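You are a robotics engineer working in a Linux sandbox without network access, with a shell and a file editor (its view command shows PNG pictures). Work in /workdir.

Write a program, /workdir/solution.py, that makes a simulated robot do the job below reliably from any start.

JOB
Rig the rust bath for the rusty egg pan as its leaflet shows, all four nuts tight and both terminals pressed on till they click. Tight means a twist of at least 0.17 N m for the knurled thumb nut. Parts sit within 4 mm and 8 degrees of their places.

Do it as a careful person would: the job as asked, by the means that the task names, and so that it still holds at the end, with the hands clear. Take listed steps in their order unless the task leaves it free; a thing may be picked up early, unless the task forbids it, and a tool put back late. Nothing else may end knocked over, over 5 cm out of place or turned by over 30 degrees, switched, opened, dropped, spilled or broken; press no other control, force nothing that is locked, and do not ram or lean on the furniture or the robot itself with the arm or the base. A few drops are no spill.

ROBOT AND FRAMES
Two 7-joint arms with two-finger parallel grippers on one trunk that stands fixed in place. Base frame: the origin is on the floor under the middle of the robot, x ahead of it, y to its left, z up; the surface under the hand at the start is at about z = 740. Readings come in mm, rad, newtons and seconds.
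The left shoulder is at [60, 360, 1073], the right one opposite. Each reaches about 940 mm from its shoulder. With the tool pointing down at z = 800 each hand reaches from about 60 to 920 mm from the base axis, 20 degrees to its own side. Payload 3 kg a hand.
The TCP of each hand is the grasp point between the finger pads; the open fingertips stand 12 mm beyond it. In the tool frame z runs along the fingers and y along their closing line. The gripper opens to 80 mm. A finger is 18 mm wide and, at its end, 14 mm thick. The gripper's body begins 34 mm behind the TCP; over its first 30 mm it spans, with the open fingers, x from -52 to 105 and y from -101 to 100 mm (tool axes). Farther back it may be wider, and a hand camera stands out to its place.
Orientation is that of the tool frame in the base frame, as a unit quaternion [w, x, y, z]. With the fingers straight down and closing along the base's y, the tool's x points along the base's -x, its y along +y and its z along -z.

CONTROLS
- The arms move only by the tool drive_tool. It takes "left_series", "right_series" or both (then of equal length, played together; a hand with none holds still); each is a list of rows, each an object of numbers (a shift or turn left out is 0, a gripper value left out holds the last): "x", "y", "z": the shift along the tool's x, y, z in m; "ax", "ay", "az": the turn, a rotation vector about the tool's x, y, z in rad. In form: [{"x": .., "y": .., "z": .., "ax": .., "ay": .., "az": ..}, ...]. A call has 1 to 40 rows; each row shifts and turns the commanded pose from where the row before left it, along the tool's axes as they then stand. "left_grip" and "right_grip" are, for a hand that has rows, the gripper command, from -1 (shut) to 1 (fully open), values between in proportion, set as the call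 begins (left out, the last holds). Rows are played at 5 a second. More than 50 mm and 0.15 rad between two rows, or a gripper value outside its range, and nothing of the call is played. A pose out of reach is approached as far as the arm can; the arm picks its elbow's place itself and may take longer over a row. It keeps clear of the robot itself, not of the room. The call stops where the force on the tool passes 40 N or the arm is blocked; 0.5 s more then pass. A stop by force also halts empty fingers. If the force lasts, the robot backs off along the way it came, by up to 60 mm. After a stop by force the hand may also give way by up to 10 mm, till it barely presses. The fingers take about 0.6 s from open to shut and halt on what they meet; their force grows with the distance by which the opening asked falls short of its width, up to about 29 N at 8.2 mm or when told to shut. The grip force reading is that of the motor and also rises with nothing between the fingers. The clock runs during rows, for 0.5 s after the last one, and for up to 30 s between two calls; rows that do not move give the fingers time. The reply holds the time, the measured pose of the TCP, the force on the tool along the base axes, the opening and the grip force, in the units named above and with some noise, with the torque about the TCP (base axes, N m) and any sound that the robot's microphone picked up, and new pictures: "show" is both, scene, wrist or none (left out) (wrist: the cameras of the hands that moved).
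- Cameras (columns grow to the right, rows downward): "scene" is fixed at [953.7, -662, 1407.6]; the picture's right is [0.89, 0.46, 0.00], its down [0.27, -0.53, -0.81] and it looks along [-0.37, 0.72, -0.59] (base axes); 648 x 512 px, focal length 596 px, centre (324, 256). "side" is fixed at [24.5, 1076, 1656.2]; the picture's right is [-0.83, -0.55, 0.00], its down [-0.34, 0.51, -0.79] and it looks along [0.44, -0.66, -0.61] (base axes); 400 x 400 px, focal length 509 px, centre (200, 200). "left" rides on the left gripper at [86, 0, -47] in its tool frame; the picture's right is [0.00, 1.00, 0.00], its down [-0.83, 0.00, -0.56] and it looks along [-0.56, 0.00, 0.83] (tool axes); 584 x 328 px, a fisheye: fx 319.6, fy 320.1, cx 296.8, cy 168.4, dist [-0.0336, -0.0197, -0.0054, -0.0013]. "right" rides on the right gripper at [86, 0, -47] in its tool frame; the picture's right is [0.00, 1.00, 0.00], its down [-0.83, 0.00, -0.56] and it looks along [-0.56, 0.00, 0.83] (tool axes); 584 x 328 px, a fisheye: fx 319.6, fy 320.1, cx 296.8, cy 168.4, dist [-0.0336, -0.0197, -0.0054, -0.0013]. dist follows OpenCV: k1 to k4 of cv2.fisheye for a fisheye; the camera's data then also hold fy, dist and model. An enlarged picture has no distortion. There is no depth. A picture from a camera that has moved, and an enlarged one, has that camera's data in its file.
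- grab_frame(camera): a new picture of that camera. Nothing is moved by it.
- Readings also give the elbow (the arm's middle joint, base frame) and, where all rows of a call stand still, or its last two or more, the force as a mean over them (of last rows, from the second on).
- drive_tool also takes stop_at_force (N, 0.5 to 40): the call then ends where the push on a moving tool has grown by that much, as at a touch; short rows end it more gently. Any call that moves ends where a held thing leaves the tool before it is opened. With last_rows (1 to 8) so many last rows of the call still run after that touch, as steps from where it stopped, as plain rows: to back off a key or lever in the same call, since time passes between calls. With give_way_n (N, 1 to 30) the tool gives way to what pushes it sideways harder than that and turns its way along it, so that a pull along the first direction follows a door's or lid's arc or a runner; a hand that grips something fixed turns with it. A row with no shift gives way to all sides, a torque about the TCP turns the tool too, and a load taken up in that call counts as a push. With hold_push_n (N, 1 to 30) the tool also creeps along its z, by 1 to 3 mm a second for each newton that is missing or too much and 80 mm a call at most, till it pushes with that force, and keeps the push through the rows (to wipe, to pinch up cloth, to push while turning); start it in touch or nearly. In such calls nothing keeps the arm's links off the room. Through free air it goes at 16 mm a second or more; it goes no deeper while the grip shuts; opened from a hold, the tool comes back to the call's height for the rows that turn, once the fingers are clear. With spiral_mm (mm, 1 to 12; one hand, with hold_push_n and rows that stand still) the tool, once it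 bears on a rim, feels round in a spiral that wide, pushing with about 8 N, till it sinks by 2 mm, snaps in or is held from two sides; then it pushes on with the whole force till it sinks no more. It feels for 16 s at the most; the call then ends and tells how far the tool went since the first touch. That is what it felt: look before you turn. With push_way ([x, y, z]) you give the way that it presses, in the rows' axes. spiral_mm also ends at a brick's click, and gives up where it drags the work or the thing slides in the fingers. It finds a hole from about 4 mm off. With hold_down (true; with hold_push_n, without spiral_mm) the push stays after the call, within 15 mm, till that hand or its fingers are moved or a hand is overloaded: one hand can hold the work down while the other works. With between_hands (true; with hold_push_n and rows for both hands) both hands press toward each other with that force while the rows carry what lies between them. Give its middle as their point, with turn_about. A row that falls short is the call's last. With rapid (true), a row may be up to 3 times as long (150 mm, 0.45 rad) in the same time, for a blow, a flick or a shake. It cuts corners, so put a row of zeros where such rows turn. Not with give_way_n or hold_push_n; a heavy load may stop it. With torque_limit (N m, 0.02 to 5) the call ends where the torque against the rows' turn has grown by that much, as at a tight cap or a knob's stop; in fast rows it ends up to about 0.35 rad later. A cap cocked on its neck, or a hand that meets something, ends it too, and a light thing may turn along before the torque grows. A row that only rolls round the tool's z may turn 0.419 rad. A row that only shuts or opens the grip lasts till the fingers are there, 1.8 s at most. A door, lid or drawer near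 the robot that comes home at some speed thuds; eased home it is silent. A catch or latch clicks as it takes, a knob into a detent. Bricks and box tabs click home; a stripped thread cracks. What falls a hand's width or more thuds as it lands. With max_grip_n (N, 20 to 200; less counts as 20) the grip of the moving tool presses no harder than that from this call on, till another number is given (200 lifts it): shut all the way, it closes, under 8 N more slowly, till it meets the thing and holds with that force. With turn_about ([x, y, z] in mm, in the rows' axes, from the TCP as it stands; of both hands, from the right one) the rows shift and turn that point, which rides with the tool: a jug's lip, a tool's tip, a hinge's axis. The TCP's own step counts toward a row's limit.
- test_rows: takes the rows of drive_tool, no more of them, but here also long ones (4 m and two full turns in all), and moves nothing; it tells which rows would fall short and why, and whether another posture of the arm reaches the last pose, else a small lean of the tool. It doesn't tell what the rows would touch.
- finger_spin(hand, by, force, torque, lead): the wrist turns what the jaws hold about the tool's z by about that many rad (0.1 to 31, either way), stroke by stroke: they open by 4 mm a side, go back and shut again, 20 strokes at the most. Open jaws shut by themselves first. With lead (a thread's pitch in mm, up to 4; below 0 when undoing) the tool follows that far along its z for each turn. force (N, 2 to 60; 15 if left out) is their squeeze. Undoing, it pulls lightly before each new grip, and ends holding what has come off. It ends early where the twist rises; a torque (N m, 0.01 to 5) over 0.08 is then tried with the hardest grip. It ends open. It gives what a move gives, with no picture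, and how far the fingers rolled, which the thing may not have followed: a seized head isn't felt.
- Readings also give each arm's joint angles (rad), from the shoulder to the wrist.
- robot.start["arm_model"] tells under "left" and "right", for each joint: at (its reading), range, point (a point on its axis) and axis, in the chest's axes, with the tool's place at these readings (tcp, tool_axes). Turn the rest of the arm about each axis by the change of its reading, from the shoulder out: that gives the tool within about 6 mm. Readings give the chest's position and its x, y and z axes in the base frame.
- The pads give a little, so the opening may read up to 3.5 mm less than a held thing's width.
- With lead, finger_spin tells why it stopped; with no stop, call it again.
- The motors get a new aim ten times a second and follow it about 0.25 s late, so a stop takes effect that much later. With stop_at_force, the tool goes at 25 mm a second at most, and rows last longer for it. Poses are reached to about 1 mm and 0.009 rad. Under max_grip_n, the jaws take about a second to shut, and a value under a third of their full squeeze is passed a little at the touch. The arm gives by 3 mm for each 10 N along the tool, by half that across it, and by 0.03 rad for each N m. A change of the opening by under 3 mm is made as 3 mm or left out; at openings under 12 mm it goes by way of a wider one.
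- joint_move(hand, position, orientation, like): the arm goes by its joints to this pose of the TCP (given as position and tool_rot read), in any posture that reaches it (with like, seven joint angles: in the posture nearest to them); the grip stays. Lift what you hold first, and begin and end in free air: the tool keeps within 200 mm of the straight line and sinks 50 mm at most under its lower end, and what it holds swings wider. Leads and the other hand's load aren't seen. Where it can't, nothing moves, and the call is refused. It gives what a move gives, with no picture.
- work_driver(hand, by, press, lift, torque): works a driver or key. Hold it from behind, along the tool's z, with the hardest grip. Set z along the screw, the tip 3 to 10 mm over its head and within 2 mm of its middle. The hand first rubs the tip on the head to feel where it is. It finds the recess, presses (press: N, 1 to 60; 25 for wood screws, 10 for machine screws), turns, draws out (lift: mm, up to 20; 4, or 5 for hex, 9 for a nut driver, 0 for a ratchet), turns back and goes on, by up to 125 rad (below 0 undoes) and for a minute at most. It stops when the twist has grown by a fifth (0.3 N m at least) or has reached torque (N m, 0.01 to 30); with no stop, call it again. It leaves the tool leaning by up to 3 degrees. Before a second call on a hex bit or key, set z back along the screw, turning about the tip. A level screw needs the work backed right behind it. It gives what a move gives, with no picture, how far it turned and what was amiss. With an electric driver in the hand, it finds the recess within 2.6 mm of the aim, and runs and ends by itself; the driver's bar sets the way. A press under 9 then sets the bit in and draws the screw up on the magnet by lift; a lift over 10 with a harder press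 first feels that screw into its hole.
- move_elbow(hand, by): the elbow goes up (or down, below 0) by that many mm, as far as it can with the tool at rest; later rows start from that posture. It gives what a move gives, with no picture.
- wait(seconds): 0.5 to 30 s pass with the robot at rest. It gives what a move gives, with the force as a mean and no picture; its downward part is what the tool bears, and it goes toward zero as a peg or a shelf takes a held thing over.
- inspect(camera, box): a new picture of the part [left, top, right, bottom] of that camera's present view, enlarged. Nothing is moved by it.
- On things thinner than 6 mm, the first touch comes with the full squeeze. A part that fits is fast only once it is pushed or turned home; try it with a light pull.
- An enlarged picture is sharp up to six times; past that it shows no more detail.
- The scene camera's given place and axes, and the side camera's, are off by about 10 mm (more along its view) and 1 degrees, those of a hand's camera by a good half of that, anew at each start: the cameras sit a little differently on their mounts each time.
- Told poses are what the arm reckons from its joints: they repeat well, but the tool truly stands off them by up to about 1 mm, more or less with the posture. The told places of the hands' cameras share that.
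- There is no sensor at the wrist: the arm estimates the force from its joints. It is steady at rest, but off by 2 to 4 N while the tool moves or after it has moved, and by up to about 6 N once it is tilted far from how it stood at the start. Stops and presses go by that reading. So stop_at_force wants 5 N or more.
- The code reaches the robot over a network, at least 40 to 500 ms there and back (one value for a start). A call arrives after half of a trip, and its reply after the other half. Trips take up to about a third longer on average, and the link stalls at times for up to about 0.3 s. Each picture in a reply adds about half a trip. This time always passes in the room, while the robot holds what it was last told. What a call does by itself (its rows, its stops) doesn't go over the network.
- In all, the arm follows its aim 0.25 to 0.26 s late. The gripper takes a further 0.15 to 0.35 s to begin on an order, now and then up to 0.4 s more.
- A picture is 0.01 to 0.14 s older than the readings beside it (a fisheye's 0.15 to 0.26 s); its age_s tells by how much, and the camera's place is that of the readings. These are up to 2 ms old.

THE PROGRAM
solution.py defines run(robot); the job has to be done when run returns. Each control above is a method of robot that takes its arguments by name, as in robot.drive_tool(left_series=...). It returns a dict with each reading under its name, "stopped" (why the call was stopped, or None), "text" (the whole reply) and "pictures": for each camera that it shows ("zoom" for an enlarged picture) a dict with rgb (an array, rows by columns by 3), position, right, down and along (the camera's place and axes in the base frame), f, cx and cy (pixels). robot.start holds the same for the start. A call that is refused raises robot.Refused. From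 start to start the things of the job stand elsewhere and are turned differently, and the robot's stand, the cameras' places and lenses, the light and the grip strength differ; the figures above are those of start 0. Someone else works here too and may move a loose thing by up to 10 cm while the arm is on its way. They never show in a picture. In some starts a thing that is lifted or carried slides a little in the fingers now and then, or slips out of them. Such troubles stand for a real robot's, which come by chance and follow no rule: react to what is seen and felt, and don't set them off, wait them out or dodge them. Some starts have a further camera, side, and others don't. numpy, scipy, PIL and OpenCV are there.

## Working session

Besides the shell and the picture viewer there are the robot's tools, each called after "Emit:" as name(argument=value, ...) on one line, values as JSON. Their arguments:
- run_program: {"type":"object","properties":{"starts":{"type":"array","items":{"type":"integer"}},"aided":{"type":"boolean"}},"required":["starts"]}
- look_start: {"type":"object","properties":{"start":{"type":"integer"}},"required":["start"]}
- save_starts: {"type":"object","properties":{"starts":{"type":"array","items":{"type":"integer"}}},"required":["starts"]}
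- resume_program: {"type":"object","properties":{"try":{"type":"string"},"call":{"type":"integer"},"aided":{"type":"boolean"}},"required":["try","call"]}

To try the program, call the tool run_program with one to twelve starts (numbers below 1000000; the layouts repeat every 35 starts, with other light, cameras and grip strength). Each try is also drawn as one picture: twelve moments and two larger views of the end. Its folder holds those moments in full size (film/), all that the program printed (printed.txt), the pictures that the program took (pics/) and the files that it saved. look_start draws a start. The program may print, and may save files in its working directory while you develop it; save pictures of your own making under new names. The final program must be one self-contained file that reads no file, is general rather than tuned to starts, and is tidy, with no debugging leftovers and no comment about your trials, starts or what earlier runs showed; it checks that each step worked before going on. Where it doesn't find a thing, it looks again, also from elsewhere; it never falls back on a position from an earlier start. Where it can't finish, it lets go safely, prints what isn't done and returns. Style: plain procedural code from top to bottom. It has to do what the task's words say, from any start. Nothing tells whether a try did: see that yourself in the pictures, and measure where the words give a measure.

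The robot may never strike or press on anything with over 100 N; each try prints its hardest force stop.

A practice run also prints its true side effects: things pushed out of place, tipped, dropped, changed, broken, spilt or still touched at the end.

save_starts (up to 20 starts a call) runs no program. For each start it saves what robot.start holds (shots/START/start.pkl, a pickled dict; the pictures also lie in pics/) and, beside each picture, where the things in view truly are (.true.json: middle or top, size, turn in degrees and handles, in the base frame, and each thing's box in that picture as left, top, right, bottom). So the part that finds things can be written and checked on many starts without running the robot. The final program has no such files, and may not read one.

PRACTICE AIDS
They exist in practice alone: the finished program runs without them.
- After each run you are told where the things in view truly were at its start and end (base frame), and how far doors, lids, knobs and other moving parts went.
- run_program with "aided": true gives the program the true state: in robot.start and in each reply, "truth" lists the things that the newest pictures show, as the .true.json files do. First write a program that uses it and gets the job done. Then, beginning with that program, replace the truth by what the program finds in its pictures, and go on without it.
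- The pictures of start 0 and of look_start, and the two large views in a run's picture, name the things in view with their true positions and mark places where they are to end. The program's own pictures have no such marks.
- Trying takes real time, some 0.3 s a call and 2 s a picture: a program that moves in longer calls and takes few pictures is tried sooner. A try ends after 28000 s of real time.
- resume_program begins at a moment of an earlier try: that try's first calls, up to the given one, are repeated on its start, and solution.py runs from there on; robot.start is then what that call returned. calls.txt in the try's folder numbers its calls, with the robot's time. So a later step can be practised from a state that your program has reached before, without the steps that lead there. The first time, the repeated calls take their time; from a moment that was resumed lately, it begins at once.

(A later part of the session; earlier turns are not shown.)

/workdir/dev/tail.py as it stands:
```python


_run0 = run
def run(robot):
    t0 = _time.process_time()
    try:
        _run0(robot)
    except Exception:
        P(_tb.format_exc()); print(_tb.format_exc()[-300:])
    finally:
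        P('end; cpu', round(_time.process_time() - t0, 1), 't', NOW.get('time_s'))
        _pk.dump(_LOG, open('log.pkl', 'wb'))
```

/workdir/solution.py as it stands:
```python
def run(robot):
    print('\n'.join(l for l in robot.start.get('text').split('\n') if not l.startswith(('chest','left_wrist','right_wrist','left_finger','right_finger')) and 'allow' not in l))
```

Emit:
resume_program(try="037_start305", call=129)

```text
start 305: the program ran to its end; ended at 208 s after 0 calls; force stops 0; side effects: none; picture: runs/044_start305/film.png
truly, at the start (base frame, mm): plastic screen middle [608.0, 105.0, 814.0], turned -90.0 degrees; plastic screen middle [663.0, 105.0, 814.0], turned -90.0 degrees; steel anode middle [495.0, -80.0, 825.0], turned -90.0 degrees; steel anode middle [495.0, -135.0, 825.0], turned -90.0 degrees; steel anode middle [495.0, -190.0, 825.0], turned -90.0 degrees; steel anode middle [495.0, -245.0, 825.0], turned -90.0 degrees; rusty egg pan middle [600.0, -120.0, 840.0], turned -90.0 degrees; wooden bridge middle [587.0, 380.0, 772.0], turned -90.0 degrees; short copper link middle [380.0, 380.0, 767.0], turned -90.0 degrees; short copper link middle [428.0, 380.0, 767.0], turned -90.0 degrees; long copper link middle [476.0, 380.0, 767.0], turned -90.0 degrees; copper terminal link middle [524.0, 380.0, 775.0], turned -90.0 degrees; stem thermometer middle [419.0, -157.0, 764.0], turned -76.0 degrees; knurled thumb nut middle [489.0, -293.0, 760.0], turned 39.0 degrees; knurled thumb nut middle [584.0, -35.0, 760.0], turned 119.0 degrees; knurled thumb nut middle [462.0, -162.0, 760.0], turned -102.0 degrees
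truly, at the end (base frame, mm): plastic screen middle [427.0, 106.0, 828.0], turned -90.0 degrees; plastic screen middle [494.0, 105.0, 828.0], turned -90.0 degrees; steel anode middle [518.0, 195.0, 839.0], turned -90.0 degrees; steel anode middle [402.0, 195.0, 839.0], turned -90.0 degrees; steel anode middle [495.0, -190.0, 825.0], turned -90.0 degrees; steel anode middle [495.0, -245.0, 825.0], turned -90.0 degrees; rusty egg pan middle [460.0, 105.0, 854.0], turned -90.0 degrees; wooden bridge middle [587.0, 380.0, 772.0], turned -90.0 degrees; short copper link middle [380.0, 380.0, 767.0], turned -90.0 degrees; short copper link middle [428.0, 380.0, 767.0], turned -90.0 degrees; long copper link middle [476.0, 380.0, 767.0], turned -90.0 degrees; copper terminal link middle [524.0, 380.0, 775.0], turned -90.0 degrees; stem thermometer middle [420.0, -159.0, 764.0], turned -75.0 degrees; knurled thumb nut middle [489.0, -293.0, 760.0], turned 39.0 degrees; knurled thumb nut middle [584.0, -35.0, 760.0], turned 119.0 degrees; knurled thumb nut middle [559.0, -223.0, 760.0], turned 79.0 degrees
time_s: 208.4
left_position: [356.2, 327.5, 1134.0]
left_tool_rot: [0.181, 0.526, 0.823, -0.116]
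left_ft_force: [0.0, 0.6, -0.8]
left_gripper_width: 80.0
left_joint angles: [-0.098, -0.981, -0.026, 2.77, 0.414, 1.236, -1.365]
left_elbow: [-155.9, 341.2, 1318.2]
right_position: [400.6, 195.3, 949.0]
right_tool_rot: [0.005, -0.001, 1.0, 0.002]
right_ft_force: [2.6, 0.3, -1.0]
right_gripper_width: 20.0
right_joint angles: [0.654, 0.468, 0.414, 1.792, -0.237, 0.922, 1.169]
right_elbow: [206.2, -206.1, 1321.1]
```

```bash
cd /workdir && ./build.py final && wc -l solution.py src/* && cat src/30_motion*
```

```text
  1835 solution.py
    90 src/00_head.py
   103 src/10_shapes.py
    59 src/15_kit.py
   159 src/20_vision.py
   114 src/25_world.py
   188 src/30_motion.py
   122 src/40_calibrate.py
   191 src/45_finding.py
   215 src/50_planning.py
   135 src/55_locating.py
   269 src/60_handling.py
   168 src/70_job.py
  3648 total
# ---------------------------------------------------------------- moving and looking

def call(control, **arguments):
    reply = getattr(LINK['robot'], control)(**arguments)
    NOW.update({key: value for key, value in reply.items() if key != 'pictures'})
    SOUNDS.append(str(reply.get('heard')))
    return reply


def told_pose(hand):
    w, x, y, z = NOW[hand + '_tool_rot']
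    return frame(NOW[hand + '_position'], Rotation.from_quat([x, y, z, w]).as_rotvec())


def tool(hand):
    return inv(BASE[hand]) @ told_pose(hand)


def aimed(hand):
    return inv(BASE[hand]) @ AIM[hand]


def width(hand):
    return NOW[hand + '_gripper_width']


def hand_shape(hand, whole=True):
    fingers = both_fingers(FINGER, width(hand))
    return moved(joined(fingers, PALM) if whole else fingers, tool(hand))


def poses_between(hand, start, goal, step):
    """The poses on the straight way, a row apart; the wrist turns the way round that stays within its range."""
    (lean0, yaw0), (lean1, yaw1) = lean_and_yaw(hand, start), lean_and_yaw(hand, goal)
    angle = norm(lean1 - lean0) + math.radians(abs(yaw1 - yaw0))
    count = max(1, math.ceil(max(norm(goal[:3, 3] - start[:3, 3]) / step, angle / min(0.14, step / 100))))
    return [frame((1 - t) * start[:3, 3] + t * goal[:3, 3], (1 - t) * lean0 + t * lean1) @ downward(yaw=(1 - t) * yaw0 + t * yaw1)
            for t in np.arange(1, count + 1) / count]


def rows_for(start, poses):
    steps = [inv(a) @ b for a, b in zip([start] + poses, poses)]
    return [dict(zip(('x', 'y', 'z', 'ax', 'ay', 'az'), map(float, [*step[:3, 3] / 1000, *turn_of(step)]))) for step in steps]


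def path_through(hand, goals, step):
    """The base-frame poses of the rows that lead through the goals, with a row of rest at each."""
    poses = [AIM[hand]]
    for goal in goals:
        poses += poses_between(hand, poses[-1], BASE[hand] @ goal, step)
        poses.append(poses[-1])
    return poses[1:]


def move(hand, *goals, step=45.0, opening=None, **options):
    """Drives through the goals. Gives True where nothing stopped the hand."""
    if opening is not None:
        options[hand + '_grip'] = float(np.clip(opening / 40 - 1, -1, 1))
    poses = path_through(hand, goals, step)
    for first in range(0, len(poses), 40):
        batch = poses[first:first + 40]
        reply = call('drive_tool', **{hand + '_series': rows_for(AIM[hand], batch)}, **options)
        AIM[hand] = told_pose(hand)
        miss = inv(batch[-1]) @ AIM[hand]
        for name, part in PARTS.items():
            if part['hand'] == hand and 'left the tool' in (reply['stopped'] or ''):
                part['hand'] = None
                raise Trouble(f'the {name} slipped out of the fingers')
        if reply['stopped'] or norm(miss[:3, 3]) > 12:
            return False
        # The motors' aims are coarse: a small miss says little about the commanded pose.
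        AIM[hand] = AIM[hand] @ inv(frame(np.clip(0.75 * miss[:3, 3], -0.55, 0.55), np.clip(0.75 * turn_of(miss), -0.005, 0.005)))
    return True


def must_move(hand, *goals, **options):
    if not move(hand, *goals, **options):
        AWKWARD[hand].append(goals[-1])
        raise Trouble(f'the {hand} hand was stopped on its way')


def set_opening(hand, opening):
    call('drive_tool', **{hand + '_series': [{'z': 0.0}], hand + '_grip': float(np.clip(opening / 40 - 1, -1, 1))})


def at_height(pose, z):
    return shift(z=z - pose[2, 3]) @ pose


def route(hand, goal):
    """The way to the goal: up till the hand and its load, even if that swings, clear everything on the way, across and down."""
    start = aimed(hand)
    load = [solid for part in PARTS.values() if part['hand'] == hand for sway in (-10, 10)
            for solid in moved(part['shape'], spin('y', sway) @ part['grip'])['solids']]
    points = skin(both_fingers(FINGER, 80)['solids'] + PALM['solids'] + load, 12)
    heights = np.maximum(swollen(height_map(), 18), 85) + 18
    level = max(pose[2, 3] - over(apply(pose, points), heights).min() for pose in [start] + poses_between(hand, start, goal, 20))
    return [at_height(pose, level) for pose in (start, goal) if pose[2, 3] < level - 1] + [goal]


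def rest_pose(hand):
    """In the base frame: out at the hand's own side, but not past the end of the table."""
    return downward((400, np.clip(SIDE[hand] * 630, *(BASE[hand][1, 3] + np.array([-730, 730]))), 1100))


def raise_elbow(hand):
    angles = NOW[hand + '_joint angles']
    if abs(math.sin(angles[1]) * math.sin(angles[2])) > 0.25:
        call('move_elbow', hand=hand, by=300)
        AIM[hand] = told_pose(hand)


def ease(hand):
    """Gives the arm an easy posture. Where its joints have wound themselves up, it unwinds out at its own side."""
    raise_elbow(hand)
    angles = NOW[hand + '_joint angles']
    if abs(angles[2]) > 1.6 or abs(angles[4]) > 2.3:
        move(hand, *route(hand, inv(BASE[hand]) @ rest_pose(hand)))
        with contextlib.suppress(LINK['robot'].Refused):
            call('joint_move', hand=hand, position=rest_pose(hand)[:3, 3].tolist(), orientation=[0, 0, 1, 0],
                 like=[float(angle) for angle in LINK['robot'].start['arm_model'][hand]['at']])
        AIM[hand] = told_pose(hand)


def reachable(hand, goal, *further):
    """Whether the hand can travel to the goal and go straight on through the further poses."""
    ease(hand)
    poses = [AIM[hand]]
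    for pose in route(hand, goal) + list(further):
        poses += poses_between(hand, poses[-1], BASE[hand] @ pose, 150)[2::3] + [BASE[hand] @ pose]
    try:
        return 'every row is in reach' in call('test_rows', **{hand + '_series': rows_for(poses[0], poses[1:])})['text']
    except LINK['robot'].Refused:
        return False


def forearm_gap(hand, goal):
    """How high the forearm, as it lies now, stays over everything when the hand is shifted to the goal."""
    model, pose = LINK['robot'].start['arm_model'][hand], inv(BASE[hand]) @ frame(NOW['chest position'])
    for point, axis, at, angle in list(zip(model['point'], model['axis'], model['at'], NOW[hand + '_joint angles']))[:5]:
        pose = pose @ frame(point, np.multiply(axis, angle - at)) @ inv(frame(point))
    along, across = np.multiply(model['axis'][4], -SIDE[hand]), model['axis'][5]
    points = model['point'][5] + skin(FOREARM['solids'], 15) @ [np.cross(across, along), across, along]
    return over(apply(pose, points) + (goal - tool(hand))[:3, 3], swollen(height_map(), 3)).min()


def travel(hand, goal, opening=None, above=0.0):
    """Goes to a pose `above` mm over the goal, slowly and ready to stop where the hand comes down near something."""
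    ease(hand)
    end = shift(z=above) @ goal
    points = apply(end, skin(both_fingers(FINGER, opening or width(hand))['solids'] + PALM['solids'], 10))
    wary = 6 - over(points, swollen(height_map(), 9)).min()
    way = route(hand, shift(z=max(wary, 0)) @ end)
    descent = [way.pop()] if goal[2, 3] < 130 and len(way) > 1 and norm((way[-1] - way[-2])[:2]) < 1e-6 else []
    arrived = move(hand, *way, opening=opening)
    raise_elbow(hand)
    if not (arrived and forearm_gap(hand, goal) > 5 and move(hand, *descent)):
        AWKWARD[hand].append(goal)
        raise Trouble(f'the {hand} arm does not get to where it is wanted')
    if wary > 0:
        must_move(hand, end, step=6, stop_at_force=12)


def approach(hand, goal, opening=None):
    """Goes as near to a viewpoint as the arm can."""
    ease(hand)
    move(hand, *route(hand, goal), opening=opening)


def park(hand):
    if norm((AIM[hand] - rest_pose(hand))[:3, 3]) > 20:
        travel(hand, inv(BASE[hand]) @ rest_pose(hand))


def viewpoint(point, distance, yaw, pitch):
    """The tool pose that has the point in the middle of the hand camera's picture."""
    return downward(point, yaw, pitch) @ inv(frame(apply(TOLD_CAMERA, (0, 0, distance))))


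def look(hand, point=None, size=0.0):
    """An enlarged picture of that hand's camera: `size` mm round the point, or else the widest square."""
    half, middle = 164, np.array([297, 164])
    if point is not None:
        camera = dict(LINK['lens'][hand], pose=tool(hand) @ MOUNT[hand] @ TOLD_CAMERA)
        half = int(np.clip(camera['f'] * math.atan2(size / 2, norm(point - camera['pose'][:3, 3])), 40, 164))
        middle = np.clip(project(camera, point), half, [584 - half, 328 - half]).astype(int)
    box = [int(v) for v in (*(middle - half), *(middle + half))]
    return make_view(call('inspect', camera=hand, box=box)['pictures']['zoom'], hand)
```

```bash
cd /workdir && cat src/70_job*
```

```text
# ---------------------------------------------------------------- the job

def choose_hand(name):
    """Picks a hand that reaches both the stand and the seat of a large part. Gives False where that is in doubt."""
    part = PARTS[name]
    pick, put = part['stand'] @ part['hold'], on_tank(part['seat']) @ part['hold']
    for hand, make_way in zip(hands_for(name), (watch_tank, park)):
        if np.any(failures_near(hand, np.array([pick, put]))):
            return False
        make_way(OTHER[hand])
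        if reachable(hand, pick, shift(z=part['entry'] + 35) @ put, put):
            part['taker'] = hand
            return True
    return False


def check_stand(name):
    """Looks whether a large part is at its stand, and notes how it stands."""
    part = PARTS[name]
    middle, size = middle_and_size(name, part['stand'])
    approach(part['taker'], viewpoint(middle, max(1.15 * size, 230), 0, -10), opening=80)
    views = [look_at(part['taker'], name, part['stand'])]
    slides = (0, -10, 10, -20, 20, -30, 30) if np.ptp(part['shape']['edges'][:, 0, 1]) > 120 else (0,)
    pose, quality = max((fit_part(name, views, shift(y=slide) @ part['stand'], (3, 3, 0.4, *part['sway'], 0.04), (6, 4, 3, 2, 1, 1))
                         for slide in slides), key=lambda fit: fit[1])
    if quality > 0.35:
        part['pose'] = pose
    return quality > 0.35


def plain_way(name):
    """How a large part goes straight from its stand to its seat, if it can; told as by plan()."""
    part = PARTS[name]
    if not choose_hand(name):
        if 'link' in name:
            part['stand'] = PARTS['bridge']['stand']
        return None
    if not check_stand(name):
        return None
    opening, heights = part['width'] + 20, swollen(height_map(name), 3)
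    fingers = skin(both_fingers(FINGER, opening)['solids'], 4)
    for slide in (0, -4, -8, -12, -18, -24, 4, 8) if 'link' in name else (0,):
        hold = shift(y=slide) @ part['hold']
        if over(apply(part['pose'] @ hold, fingers), heights).min() > 0:
            return hold, part['width'], opening, on_tank(part['seat']), True
    return None


def free_up(name, aside):
    """Frees a part that can't be pinched squarely: draws it out, takes a loose neighbour away or lifts it out as it comes."""
    pull = plan_drag(name)
    if pull:
        return drag(name, *pull)
    body = apply(PARTS[name]['pose'], skin(PARTS[name]['shape']['solids'], 5))
    gaps = {other: norm(body - apply(PARTS[other]['pose'], heart_of(other)), axis=1).min()
            for other in loose_parts() if other != name and PARTS[other]['pose'] is not None}
    for other in [] if aside else sorted(gaps, key=gaps.get):
        if gaps[other] < 80 and attempt(other, aside=True) is None:
            return
    grip = plan_rough_grip(name) if PARTS[name]['small'] else None
    if grip is None:
        raise Trouble(f'the fingers cannot get at the {name}')
    grasp(name, *grip, leeway=grip[1] - 3)
    must_move(PARTS[name]['hand'], *way_up(name), step=15)
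    lay_aside(name)


def advance(name, aside):
    """Takes the part one step on: into the open, to a better stand, onto its seat or merely aside."""
    part = PARTS[name]
    way = None if part['small'] else plain_way(name)
    if way is None:
        locate(name)
        way = plan(name, False, aside) or plan(name, True, aside)
    if way is None:
        return free_up(name, aside)
    hold, size, opening, target, is_seat = way
    grasp(name, hold, size, opening)
    if not is_seat:
        lift(name)
        return put_down(name, target)
    seats = turned(on_tank(part['seat']), part['turns'])
    seat = min(seats, key=lambda seat: apart(part['shape'], seat, part['pose']))
    if not is_home(name, part['pose'], seat, part['proud'] + 1):
        SOUNDS.clear()
        lift(name)
        seat = lower_onto(name, target)
    fasten(name, seat)


def recover(name):
    """Gets the hand clear after a step that failed. A part that is still held goes back to where it was taken from."""
    part = PARTS[name]
    hand = part['taker']
    if not part['hand'] or width(hand) < 0.5:
        part['hand'] = None
        set_opening(hand, max(width(hand), part.get('size', 0)) + part['slack'])
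    move(hand, shift(z=40) @ tool(hand), step=15)
    if part['hand']:
        try:
            put_down(name, part['pose'])
        except Trouble:
            if part['hand']:
                lay_aside(name)


def attempt(name, aside=False):
    """Tries one step with the part. Gives what went wrong, or None."""
    try:
        advance(name, aside)
    except Trouble as trouble:
        print(f'Trying again: {trouble}.')
        recover(name)
        return str(trouble)
    return None


def install(name):
    troubles = []
    for _ in range(20):
        troubles.append(attempt(name))
        if PARTS[name]['done']:
            return
        if troubles[-1] and troubles.count(troubles[-1]) > 5:
            break
    raise Trouble(f'the {name} could not be fitted')


def check_rig():
    """Looks the finished rig over from two sides."""
    views = []
    park('left')
    for yaw in (40, 130):
        approach('right', on_tank(viewpoint((0, 0, 140), 330, yaw, -5)), opening=80)
        views.append(registered(look('right')))
    for name, part in PARTS.items():
        if part['small'] or 'link' in name:
            pose, quality = fit_part(name, views, part['pose'], (1.5, 1.5, 1, 0.02, 0.02, 0.02))
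            part['done'] = quality > 0.2 and is_home(name, pose, part['pose'], 0)


def stand_clear():
    """Lets go of whatever is still held, on the first thing that bears it, and takes the hands away."""
    for name, part in PARTS.items():
        if part['hand']:
            lower(part['hand'], at_height(aimed(part['hand']), 0), force=7)
            let_go(name)
    for hand in BASE:
        park(hand)


def run(robot):
    lay_out_kit()
    try:
        find_tank(robot)
        for name in [name for name, part in PARTS.items() if not part['done']]:
            if name == 'thermometer':
                measure_post()
            install(name)
        check_rig()
    except Exception as trouble:
        print(f'Stopping: {trouble}.')
    try:
        stand_clear()
    except Exception as trouble:
        print(f'The hands are not all clear: {trouble}.')
    undone = [name for name, part in PARTS.items() if not part['done']]
    print('Not done: ' + ', '.join(undone) if undone else 'The rust bath is rigged.')
```

```bash
cd /workdir && cat src/50_planning*
```

```text
# ---------------------------------------------------------------- choosing grips and places

GAPS = (9.0, 6.0)           # by how much the fingers open wider than the part: with room, and in a tight place
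WORST_PICKS = (4.0, 12.0)   # how awkward it may be to take it
CLOSING = {'x': [spin('z', 90)], 'y': [np.eye(4)], 'z': [spin('x', 90), spin('x', -90)]}
RANDOM = np.random.default_rng(0)


def room_in(heights):
    """The height map widened by each of the margins that a hand wants."""
    return {margin: swollen(heights, margin) for margin in (2, 4, 5, 7, 8, 11)}


def easiest_postures(hand, poses):
    """For each tool pose: the forearm's frame in the arm's easiest posture with the elbow up, and the strain of that posture."""
    least, most = LINK['robot'].start['arm_model'][hand]['range'][6]
    rolls = SIDE[hand] * np.linspace(least + 0.2, most - 0.2, 32)
    wrists = poses[:, None] @ np.array([frame((0, 0, -207), (0, 0, np.pi + roll)) @ shift(-88) for roll in rolls])
    way = wrists[..., :3, 3] - apply(inv(BASE[hand]), (60, SIDE[hand] * 360, 1073))
    reach, outward = norm(way, axis=-1), unit(way * [1, 1, 0])
    # Shoulder, elbow and wrist form a triangle; the forearm's axis is cranked against its side.
    dip = np.arccos(np.minimum((reach ** 2 + 392.8 ** 2 - 326.6 ** 2) / (2 * 392.8 * reach), 1)) + 0.212 - np.arcsin(way[..., 2] / reach)
    along = np.cos(dip)[..., None] * outward - np.sin(dip)[..., None] * [0, 0, 1]
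    x, askew, z = np.einsum('pkij,pki->jpk', wrists[..., :3, :3], along)
    bend = np.arctan2(x, z)
    twist = np.arccos(np.clip((np.cross(outward, [0, 0, 1]) * wrists[..., :3, 1]).sum(-1), -1, 1))
    strain = (askew / 0.25) ** 2 + (twist / 1.7) ** 4 + twist * ramp(bend, 0.3, -0.1) + 3 * ramp(bend, -0.1, -0.4)
    strain[(strain > 4.5) | (bend < -0.4) | (reach < 230) | (reach > 710)] = np.inf
    best = np.arange(len(poses)), strain.argmin(1)
    forearms = wrists[best]
    forearms[:, :3, :3] = forearms[:, :3, :3] @ Rotation.from_rotvec(bend[best][:, None] * [0, 1, 0]).as_matrix()
    return forearms, strain[best]


def failures_near(hand, poses):
    """For each tool pose: how often the hand has failed to get to its like."""
    return sum((norm((poses - failed)[:, :3, 3], axis=1) < 25) & ((poses * failed)[:, :3, :3].sum((1, 2)) > 2.65)
               for failed in AWKWARD[hand])


def awkwardness(hand, poses, openings, room):
    """For each tool pose: how it strains the arm and how near the hand comes to things; infinite where it can't be."""
    lean, roll = np.degrees(np.arccos(np.clip(-poses[:, 2, 2], -1, 1))), np.abs(poses[:, 2, 1])
    yaw = np.arctan2(-poses[:, 0, 1], poses[:, 1, 1]) + SIDE[hand] * math.radians(60)
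    costs = (lean / 45) ** 2 + 4 * roll - 0.3 * np.cos(yaw) + 3 * failures_near(hand, poses) + RANDOM.uniform(0.3, 0.4, len(poses))
    costs[(lean > 92) | (roll > 0.25)] = np.inf
    fingers = [solid for size in openings for solid in both_fingers(FINGER, size)['solids']]
    bodies = (skin(fingers, 6), 0), (skin(PALM['solids'], 13), 3), (skin(FOREARM['solids'], 30), 3)
    possible = np.flatnonzero(np.isfinite(costs))
    for some in (possible[first:first + 500] for first in range(0, len(possible), 500)):
        forearms, strain = easiest_postures(hand, poses[some])
        costs[some] += strain
        for frames, (points, extra) in zip((poses[some], poses[some], forearms), bodies if room else ()):
            left = np.isfinite(costs[some])
            placed = placed_at(frames[left], points)
            for margin, above, fine in ((2, 1, np.inf), (4, 1.8, 1.5), (8, 2.4, 0.6)):
                costs[some[left]] += np.where(over(placed, room[margin + extra]).min(1) < above + extra, fine, 0)
    return costs


def first_reachable(hand, poses, costs, missed):
    """The index of the cheapest pose that the hand can get to, or None. Poses out of reach are noted in `missed`."""
    for index in np.argsort(costs)[:np.isfinite(costs).sum()]:
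        pose = poses[index]
        if all(norm(turn_of(inv(other) @ pose)) > 0.3 or norm((other - pose)[:3, 3]) > 25 for other in missed):
            park(OTHER[hand])
            if reachable(hand, pose):
                return index
            missed.append(pose)
    return None


def holds_of(name, tight):
    """The ways to pinch the part, each with its width and a cost for being off the middle of the part or the pads.

    For a tight place they are many more, scattered over the faces that can be pinched.
    """
    part = PARTS[name]
    body, found = skin(part['shape']['solids'], 3), []
    for height, axis, size, along, across in part['pinches']:
        choices = [(closing, 0, 0, angle, back, side) for closing, angle, back, side in
                   itertools.product(CLOSING[axis], range(0, 360, 10), (0, 4, 7.5, 10), (0, -4, 4))]
        for k in range(2500 * tight):
            spot = np.clip(RANDOM.uniform(-1.4, 1.4, 4), -1, 1) * [across, along, 5, 5]
            choices.append((CLOSING[axis][k % len(CLOSING[axis])], *spot[:2], RANDOM.uniform(0, 360), 5 + spot[2], spot[3]))
        for closing, x, z, angle, back, side in choices:
            hold = shift(z=height) @ closing @ frame((x, 0, z), (0, math.radians(angle), 0)) @ shift(side, 0, -back)
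            aside, between, ahead = np.abs(apply(inv(hold), body) + [0, 0, 200]).T
            if ahead.min() > 167 and not ((between > size / 2 + 0.6) & (aside < 10.5) & (ahead < 213)).any():
                found.append((hold, size, (back / 8) ** 2 + (side / 4) ** 2 + (x / (across + 1)) ** 2 + (z / (along + 1)) ** 2))
    return found


def costs_of(hand, poses, holds, room, gap):
    """The tool poses for each hold on each of the part's poses, and their awkwardness."""
    tools = poses[None] @ np.array([hold for hold, _, _ in holds])[:, None]
    sizes, costs = np.array([size for _, size, _ in holds]), np.zeros(tools.shape[:2])
    for size in set(sizes):
        costs[sizes == size] = awkwardness(hand, tools[sizes == size].reshape(-1, 4, 4), (size, size + gap), room).reshape(-1, len(poses))
    return tools, costs


def rests_on(name, sides, spots, room):
    """Poses of the part on the spots, and how awkward it is to take it from there so that it can be set upright."""
    part = PARTS[name]
    body, poses = skin(part['shape']['solids'], 4), []
    for side, spot in itertools.product(sides, spots):
        side = side @ frame(-heart_of(name))
        if norm(apply(part['pose'], heart_of(name)) - spot) > 40:
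            poses += list(turned(frame(spot) @ shift(z=-apply(side, body)[:, 2].min()), 18, side))
    poses = np.array([pose for pose in poses if over(apply(pose, body), room[7]).min() > -0.5])
    if not len(poses):
        return poses, np.zeros(0)
    holds = [hold for hold in holds_of(name, False) if hold[0][2, 2] < -0.4]
    costs = costs_of('right', poses, holds, room, GAPS[0])[1].min(0)
    best = np.argsort(costs)[:min(60, np.isfinite(costs).sum())]
    return poses[best], costs[best]


def places_for(name, tight, aside, room):
    """Where the part may go next, from the seat to a mere roomy spot: the holds that will do, its poses there and their costs.

    A part that is only to go aside gets neither its seat nor its stand.
    """
    part = PARTS[name]
    if not aside:
        yield [(part['hold'], part['width'], 0)], turned(on_tank(part['seat']), part['turns']), 0, True
    holds = holds_of(name, tight)
    if not aside and (apart(part['shape'], part['pose'], part['stand']) > 40 or tilt_of(part['pose']) > 10):
        yield holds, turned(part['stand'], 36 if part['small'] else part['turns']), 0, False
    lying = [spin(axis, 90 * sign) for axis in ('y' if part['turns'] > 4 else 'yx') for sign in SIGNS]
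    if 'nut' in name or 'cap' in name:
        rests = [([np.eye(4)], ROOMY_SPOTS), (lying, ROOMY_SPOTS)] + ([] if aside else [(lying, [part['stand'][:3, 3]])])
    else:
        rests = [(lying, ROOMY_SPOTS)] if part['small'] or 'anode' in name else []
    for sides, spots in rests:
        yield holds, *rests_on(name, sides, spots, room), False


def hands_for(name):
    return PARTS[name]['taker'], OTHER[PARTS[name]['taker']]


def plan(name, tight, aside):
    """How the part is to be taken, if it can be: the hold, its width, the opening, where it goes and whether that is its seat."""
    part = PARTS[name]
    room = room_in(height_map(name))
    twins, gap = turned(part['pose'], part['turns']), GAPS[tight]
    known, missed = {}, {'left': [], 'right': []}
    choices = ((place, hand) for place in places_for(name, tight, aside, room) for hand in hands_for(name))
    for (holds, targets, onward, is_seat), hand in choices:
        if (hand, is_seat) not in known:
            known[hand, is_seat] = costs_of(hand, twins, holds, room, gap)
        picks, pick_costs = known[hand, is_seat]
        pick_costs = np.where(pick_costs < WORST_PICKS[tight], pick_costs, np.inf)
        usable = np.flatnonzero(np.isfinite(pick_costs.min(1)))
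        if not len(usable) or not len(targets):
            continue
        puts, put_costs = costs_of(hand, targets, [holds[k] for k in usable], None if is_seat else room, part['slack'] - 1)
        put_costs += onward
        totals = pick_costs.min(1)[usable] + put_costs.min(1) + [holds[k][2] for k in usable]
        for row in np.argsort(totals)[:np.isfinite(totals).sum()]:
            twin = first_reachable(hand, picks[usable[row]], pick_costs[usable[row]], missed[hand])
            target = None if twin is None else first_reachable(hand, puts[row], put_costs[row], missed[hand])
            if target is not None:
                part.update(pose=twins[twin], taker=hand)
                hold, size, _ = holds[usable[row]]
                return hold, size, size + gap, targets[target], is_seat
    return None


def plan_drag(name):
    """A tool pose with the shut fingertips on the part's top and a shift that takes it to where it can be pinched, or None."""
    part = PARTS[name]
    hand, pose, room = part['taker'], part['pose'], room_in(height_map(name))
    heart, body = apply(pose, heart_of(name)), apply(pose, skin(part['shape']['solids'], 3))
    touches = list(itertools.product(range(0, 360, 10), (0, 10, -10, 20, -20, 30, -30, -45), (0, 5, -5), (0, 7, -7)))
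    top = shift(*heart[:2], body[:, 2].max())
    poses = np.array([top @ spin('z', yaw) @ downward((x, y, 0), 0, pitch) @ shift(-8 * np.sign(pitch), 0, -12)
                      for yaw, pitch, x, y in touches])
    extras = np.array([abs(pitch) / 20 + abs(x) / 4 + abs(y) / 14 for _, pitch, x, y in touches])
    costs = awkwardness(hand, poses, [2], room) + extras
    keep = np.argsort(costs)[:min(150, np.isfinite(costs).sum())]
    poses, extras = poses[keep], extras[keep]
    rolls = part['turns'] > 4 and tilt_of(pose) > 20
    ways = [sign * unit(pose[:3, 2] * [1, 1, 0]) for sign in SIGNS] if rolls else turned(np.eye(4), 12)[:, :3, 0]
    holds = [hold for hold in holds_of(name, False) if hold[2] in ((7.5 / 8) ** 2, (10 / 8) ** 2)]
    ground, options = height_map(name), []
    for way in (length * direction for direction in ways for length in (15, 28, 42, 60)):
        stages = np.linspace(0.25, 1, 4)[:, None] * way
        underfoot = over(heart + 1.2 * stages, ground) - over(heart, ground)
        if over(body + stages[:, None], room[2]).min() < -3 or underfoot.max() > 3:
            continue
        costs = np.max([awkwardness(hand, frame(share * way) @ poses, [2], room) for share in (0, 0.5, 1)], axis=0) + extras
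        if np.isfinite(costs).any():
            after = costs_of(hand, frame(way) @ turned(pose, part['turns']), holds, room, GAPS[0])[1].min()
            options += [(cost + after + norm(way) / 30, start, way) for cost, start in zip(costs, poses)]
    best = first_reachable(hand, [start for _, start, _ in options], np.array([cost for cost, _, _ in options]), [])
    return None if best is None else options[best][1:]


def plan_rough_grip(name):
    """A hold in which the fingers fit round the part, though askew to its faces, with its width and the opening; or None."""
    part = PARTS[name]
    hand, pose, room = part['taker'], part['pose'], room_in(height_map(name))
    heart, body = apply(pose, heart_of(name)), apply(pose, skin(part['shape']['solids'], 3))
    spots, options = list(itertools.product((0, 3, -3, 6, -6), (0, 4, 7, 9.5, 12), (0, 12, -12, 22, -22, 32, -32))), []
    for middle in turned(frame(heart), 72):
        aside, between, _ = apply(inv(middle), body).T
        near, far = between[abs(aside) < 17].min(), between[abs(aside) < 17].max()
        tools = np.array([middle @ downward((x, (near + far) / 2, z), 0, pitch) for x, z, pitch in spots])
        costs = awkwardness(hand, tools, (far - near - 6, far - near + GAPS[1]), room) + [abs(x) / 3 + (z / 5) ** 2 for x, z, _ in spots]
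        options += [(cost + (far - near) / 5, goal, far - near) for cost, goal in zip(costs, tools)]
    best = first_reachable(hand, [goal for _, goal, _ in options], np.array([cost for cost, _, _ in options]), [])
    return None if best is None else (inv(pose) @ options[best][1], options[best][2], options[best][2] + GAPS[1])
```

```bash
cd /workdir && cat src/60_handling*
```

```text
# ---------------------------------------------------------------- taking parts and setting them down

def lower(hand, *goals, force):
    """Goes down through the goals till something is felt, in short rows at the end."""
    if move(hand, *goals[:-1], shift(z=6) @ goals[-1], step=5, stop_at_force=force):
        move(hand, goals[-1], step=2, stop_at_force=force)


def grasp(name, hold, size, opening, leeway=2.5):
    part = PARTS[name]
    hand = part['taker']
    travel(hand, part['pose'] @ hold, opening, above=35)
    pivot = frame(apply(part['pose'], heart_of(name))) if part['small'] else part['pose']
    pose, quality = fit_part(name, [look(hand)], part['pose'], (1.5, 1.5, 0.2, *np.divide(part['sway'], 3), 0.015), pivot=pivot)
    if 0 < quality < 0.25:
        raise Trouble(f'the {name} is no longer where it was')
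    goal = pose @ hold
    must_move(hand, shift(z=25) @ goal, goal, step=8, stop_at_force=10)
    set_opening(hand, 0)
    if abs(width(hand) - size) > leeway:
        set_opening(hand, opening)
        raise Trouble(f'the {name} is not between the fingers')
    miss = (inv(tool(hand)) @ goal)[:3, 3] * [1, 0, 1]
    part.update(hand=hand, size=size, grip=frame(miss) @ inv(hold), pose=pose)


def fit_held(name, views, now, wary):
    """Measures how the part sits in the tool at `now`; if wary, also where it has slid or swung between the pads."""
    part = PARTS[name]
    spread = (1.5, 0.3, 1, 0.004, 0.03, 0.004) if part['small'] else (3, 0.4, 3, 0.004, 0.05, 0.004)
    pose, quality = fit_part(name, views, now @ part['grip'], spread, pivot=now)
    down = unit(-now[2, :3] * [1, 0, 1])
    slips = [frame(length * down) for length in (4, 8, 13, 19, 26)]
    slips += [shift(4 * x, 0, 4 * z) for x, z in ((1, 0), (-1, 0), (0, 1), (0, -1))] + [spin('y', angle) for angle in (-12, -6, 6, 12)]
    if wary and quality < 0.75:
        best = max((fit_part(name, views, now @ slip @ part['grip'], spread, pivot=now) for slip in slips), key=lambda fit: fit[1])
        if best[1] > max(quality + 0.1, 0.45):
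            pose, quality = best
    if quality > 0.25:
        part['grip'] = inv(now) @ pose


def regauge(name):
    """Measures the grip with the hand's own camera."""
    hand = PARTS[name]['hand']
    fit_held(name, [look(hand)], tool(hand), True)


def way_up(name):
    """The tool's goals for lifting the held part: out of a rack the way it leans, and from the table's edge in over the board."""
    part = PARTS[name]
    hand, pose = part['hand'], part['pose']
    start = aimed(hand)
    if part['small'] and apply(pose, heart_of(name))[0] < TABLE_EDGE + 50:
        room, body = room_in(height_map()), skin(part['shape']['solids'], 4)
        for inward in (75, 50, 25):
            shifts = np.array([shift(inward * t, 0, 22 + 23 * t) for t in np.linspace(0, 1, 6)])
            costs = awkwardness(hand, shifts @ start, [part['size']], room)
            if costs.max() < costs[0] + 1.5 and over(placed_at(shifts @ pose, body), room[5]).min() > 3:
                return [shifts[0] @ start, shifts[-1] @ start]
    up = pose[:3, 2] if tilt_of(pose) < (40 if is_racked(name) else 10) else np.array([0, 0, 1])
    return [frame(45 * up) @ start]


def lift(name):
    """Lifts the part. Where it slides far in the fingers, it is set back."""
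    part = PARTS[name]
    hand, taken = part['hand'], part['grip']
    start, goals = aimed(hand), way_up(name)
    must_move(hand, *goals, step=15)
    # One camera sees too little of a large part; its grip is measured over the tank, with both.
    if part['small']:
        regauge(name)
    if abs(width(hand) - part['size']) > 2.5 or norm((part['grip'] @ inv(taken))[:3, 3]) > 12:
        lower(hand, shift(z=-3) @ (start if len(goals) == 1 else at_height(goals[-1], start[2, 3])), force=7)
        let_go(name)
        raise Trouble(f'the {name} slid in the fingers')


def drag(name, start, way):
    """Draws a part that the fingers can't get round into the open, with the shut fingertips on its top."""
    hand = PARTS[name]['taker']
    travel(hand, start, opening=0, above=15)
    if move(hand, shift(z=-6) @ start, step=3, stop_at_force=5):
        raise Trouble(f'the {name} is no longer where it was')
    pressed = shift(z=-2) @ tool(hand)
    move(hand, pressed, frame(way) @ pressed, step=4)
    must_move(hand, shift(z=40) @ aimed(hand), step=15)
    PARTS[name]['pose'] = frame(way) @ PARTS[name]['pose']


def let_go(name):
    part = PARTS[name]
    hand, pose = part['hand'], pose_of(name)
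    clear = shift(z=60) @ aimed(hand)
    set_opening(hand, max(part['size'], width(hand)) + part['slack'])
    part.update(hand=None, pose=pose)
    # After a press the commanded pose lies deep, and the first move falls short.
    if not move(hand, clear, step=15):
        must_move(hand, clear, step=15)


def put_down(name, target):
    """Sets the held part down at the pose, feeling about where it should sink into something and does not."""
    part = PARTS[name]
    hand = part['hand']
    points = apply(target, skin(part['shape']['solids'], 4))
    above = 8 - min(0, over(points, height_map()).min())
    travel(hand, target @ inv(part['grip']), above=above)
    regauge(name)
    goal = target @ inv(part['grip'])
    across = np.append(unit(goal[:2, 1]), 0)
    for along, aside in ((0, 0), (3, 0), (-3, 0), (0, 3), (0, -3), (6, 0), (-6, 0), (3, 3), (-3, 3), (3, -3), (-3, -3)):
        off = frame(along * np.cross(across, (0, 0, 1)) + aside * across)
        must_move(hand, shift(z=above) @ off @ goal, step=10)
        lower(hand, shift(z=-1.5) @ off @ goal, force=7)
        if goal[2, 3] + 4 < tool(hand)[2, 3] < goal[2, 3] + above - 20:
            lower(hand, off @ goal, force=16)
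        if tool(hand)[2, 3] < goal[2, 3] + max(9, above / 4):
            return let_go(name)
        must_move(hand, at_height(aimed(hand), goal[2, 3] + above), step=10)
    raise Trouble(f'the {name} does not go down where it is to stand')


def lay_aside(name):
    """Sets the held part down on a free spot, as it is held."""
    part = PARTS[name]
    hand, room = part['hand'], room_in(height_map())
    points = apply(pose_of(name), skin(part['shape']['solids'], 4))
    foot = np.append(points[:, :2].mean(0), points[:, 2].min())
    shifts = np.concatenate([turned(frame(spot), 12, frame(-foot)) for spot in ROOMY_SPOTS if spot[2] == 0])
    goals, crowded = shifts @ tool(hand), over(placed_at(shifts, points), room[11]).min(1) < -0.5
    best = first_reachable(hand, goals, np.minimum(awkwardness(hand, goals, [part['size'] + part['slack']], room), 20) + 40 * crowded, [])
    if best is None:
        raise Trouble(f'there is no place to lay the {name} down')
    travel(hand, goals[best], above=40)
    lower(hand, shift(z=-12) @ goals[best], force=7)
    let_go(name)


# ---------------------------------------------------------------- seating parts on the tank

def registered(view):
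    """The view with the arm's error taken out, by where it shows the tank."""
    tank, _ = fit_part('tank', [view], PARTS['tank']['pose'], (0.8, 0.8, 0.8, 0, 0, 0.003), (2.5, 1.5, 1, 1), on_tank(shift(z=RIM)))
    error = on_tank(inv(tank))
    return dict(view, pose=error @ view['pose'], error=error)


def watch_tank(hand):
    """Puts the idle hand where its camera sees the work on the tank."""
    for yaw in (65, 80, 95):
        goal = on_tank(viewpoint((0, 0, 185), 400, -SIDE[hand] * yaw, 25))
        if norm(aimed(hand)[:3, 3] - goal[:3, 3]) < 5:
            return
        if reachable(hand, goal):
            return travel(hand, goal, opening=80)
    raise Trouble(f'the {hand} hand cannot get a view of the tank')


def work_views(name, hand):
    """The working hand's picture and, for a large part, the idle hand's."""
    views = [look(hand)] + ([] if PARTS[name]['small'] else [look_at(OTHER[hand], name, pose_of(name))])
    return [registered(view) for view in views]


def gauge(name, wary):
    """Measures the grip over the tank. Gives the views and the arm's error against the tank."""
    hand = PARTS[name]['hand']
    views = work_views(name, hand)
    fit_held(name, views, views[0]['error'] @ tool(hand), wary)
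    return views, views[0]['error']


def refit(name, views):
    """Measures anew where a seated part stands in its play. Gives how it is off its seat."""
    part = PARTS[name]
    pose, quality = fit_part(name, views, part['pose'], (0.5, 0.5, 0.2, 0.006, 0.006, 0.01), (3, 2, 1, 1))
    if quality > 0.3:
        part['pose'] = pose
    return part['pose'] @ inv(on_tank(part['seat']))


def way_in(name, seat, views):
    """The poses that the part has to pass, from just over its seat down."""
    part = PARTS[name]
    if part['base']:
        seat = frame(apply(refit(part['base'], views), seat[:3, 3]) - seat[:3, 3]) @ seat
    hover = shift(z=part['entry']) @ seat
    if name != 'bridge':
        return [hover, seat]
    handle = apply(PARTS['tank']['pose'], (0, 0, 188))
    hover = shift(*(apply(refit('pan', views), handle) - handle)[:2]) @ hover
    return [hover, shift(z=-25) @ hover, shift(z=25) @ seat, seat]


def line_up(name, seat):
    """Brings the held part over its seat. Gives the tool's goals from there down."""
    part = PARTS[name]
    hand = part['hand']
    for k in range(4):
        views, error = gauge(name, k == 0)
        poses = [inv(error) @ pose for pose in way_in(name, seat, views)]
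        off = apart(part['shape'], pose_of(name), at_height(poses[0], pose_of(name)[2, 3]))
        must_move(hand, poses[0] @ inv(part['grip']), step=10)
        if off < 4:
            break
    steady = aimed(hand)
    steady[:3, 3] = -tool(hand)[:3, :3] @ part['grip'][:3, 3]
    return [frame(pose[:3, 3]) @ steady for pose in poses]


def lower_onto(name, target):
    """Lowers the held part into its seat, but for the way that it is screwed or pressed. Gives the seat as it now stands."""
    part = PARTS[name]
    hand, proud, seat = part['hand'], part['proud'], inv(PARTS['tank']['pose']) @ target
    for forces in ((8, 14), (14, 18, 18)):
        travel(hand, on_tank(seat) @ inv(part['grip']), above=part['entry'] + 16)
        if not part['small']:
            watch_tank(OTHER[hand])
        for force in forces:
            goals = line_up(name, on_tank(seat))
            lower(hand, *goals[:-1], shift(z=proud - 2.5) @ goals[-1], force=force)
            _, error = gauge(name, False)
            if is_home(name, error @ pose_of(name), on_tank(seat), proud):
                return on_tank(seat)
            must_move(hand, at_height(aimed(hand), goals[0][2, 3]), step=10)
        follow_tank(hand)
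    raise Trouble(f'the {name} does not go down onto its seat')


def screw_down(name):
    hand = PARTS[name]['hand']
    for _ in range(6):
        reply = call('finger_spin', hand=hand, by=31, force=15, torque=0.27, lead=1.0)
        AIM[hand] = told_pose(hand)
        if 'rose to the torque' in reply['text'] or 'shut on nothing' in reply['text']:
            break
    return 'rose to the torque' in reply['text']


def press_on(name):
    hand = PARTS[name]['hand']
    for force in (27, 30, 30):
        call('drive_tool', **{hand + '_series': [{'z': 0.0}] * 15}, hold_push_n=force)
        AIM[hand] = told_pose(hand)
        if any('snap' in sound or 'click' in sound for sound in SOUNDS):
            return True
    return False


def is_home(name, pose, seat, proud):
    """Whether the part stands in its seat, but for `proud` mm."""
    askew = tilt_of(pose) if PARTS[name]['turns'] > 4 else math.degrees(norm(turn_of(inv(seat) @ pose)))
    off = apply(pose, heart_of(name)) - apply(seat, heart_of(name))
    return norm(off[:2]) + askew / 2 < 4.5 and -2.5 < off[2] < proud + 2


def fasten(name, seat):
    """Makes the part fast on its seat, lets go of it and looks whether it sits there."""
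    part = PARTS[name]
    hand = part['hand']
    fast = screw_down(name) if 'nut' in name else press_on(name) if 'cap' in name else True
    let_go(name)
    part['pose'] = seat
    pose, quality = fit_part(name, work_views(name, hand), seat, (1.5, 1.5, 1, 0.02, 0.02, 0.02))
    if not (fast and quality > 0.25 and is_home(name, pose, seat, 0)):
        raise Trouble(f'the {name} does not sit fast on its seat')
    part.update(pose=pose, done=True)
```

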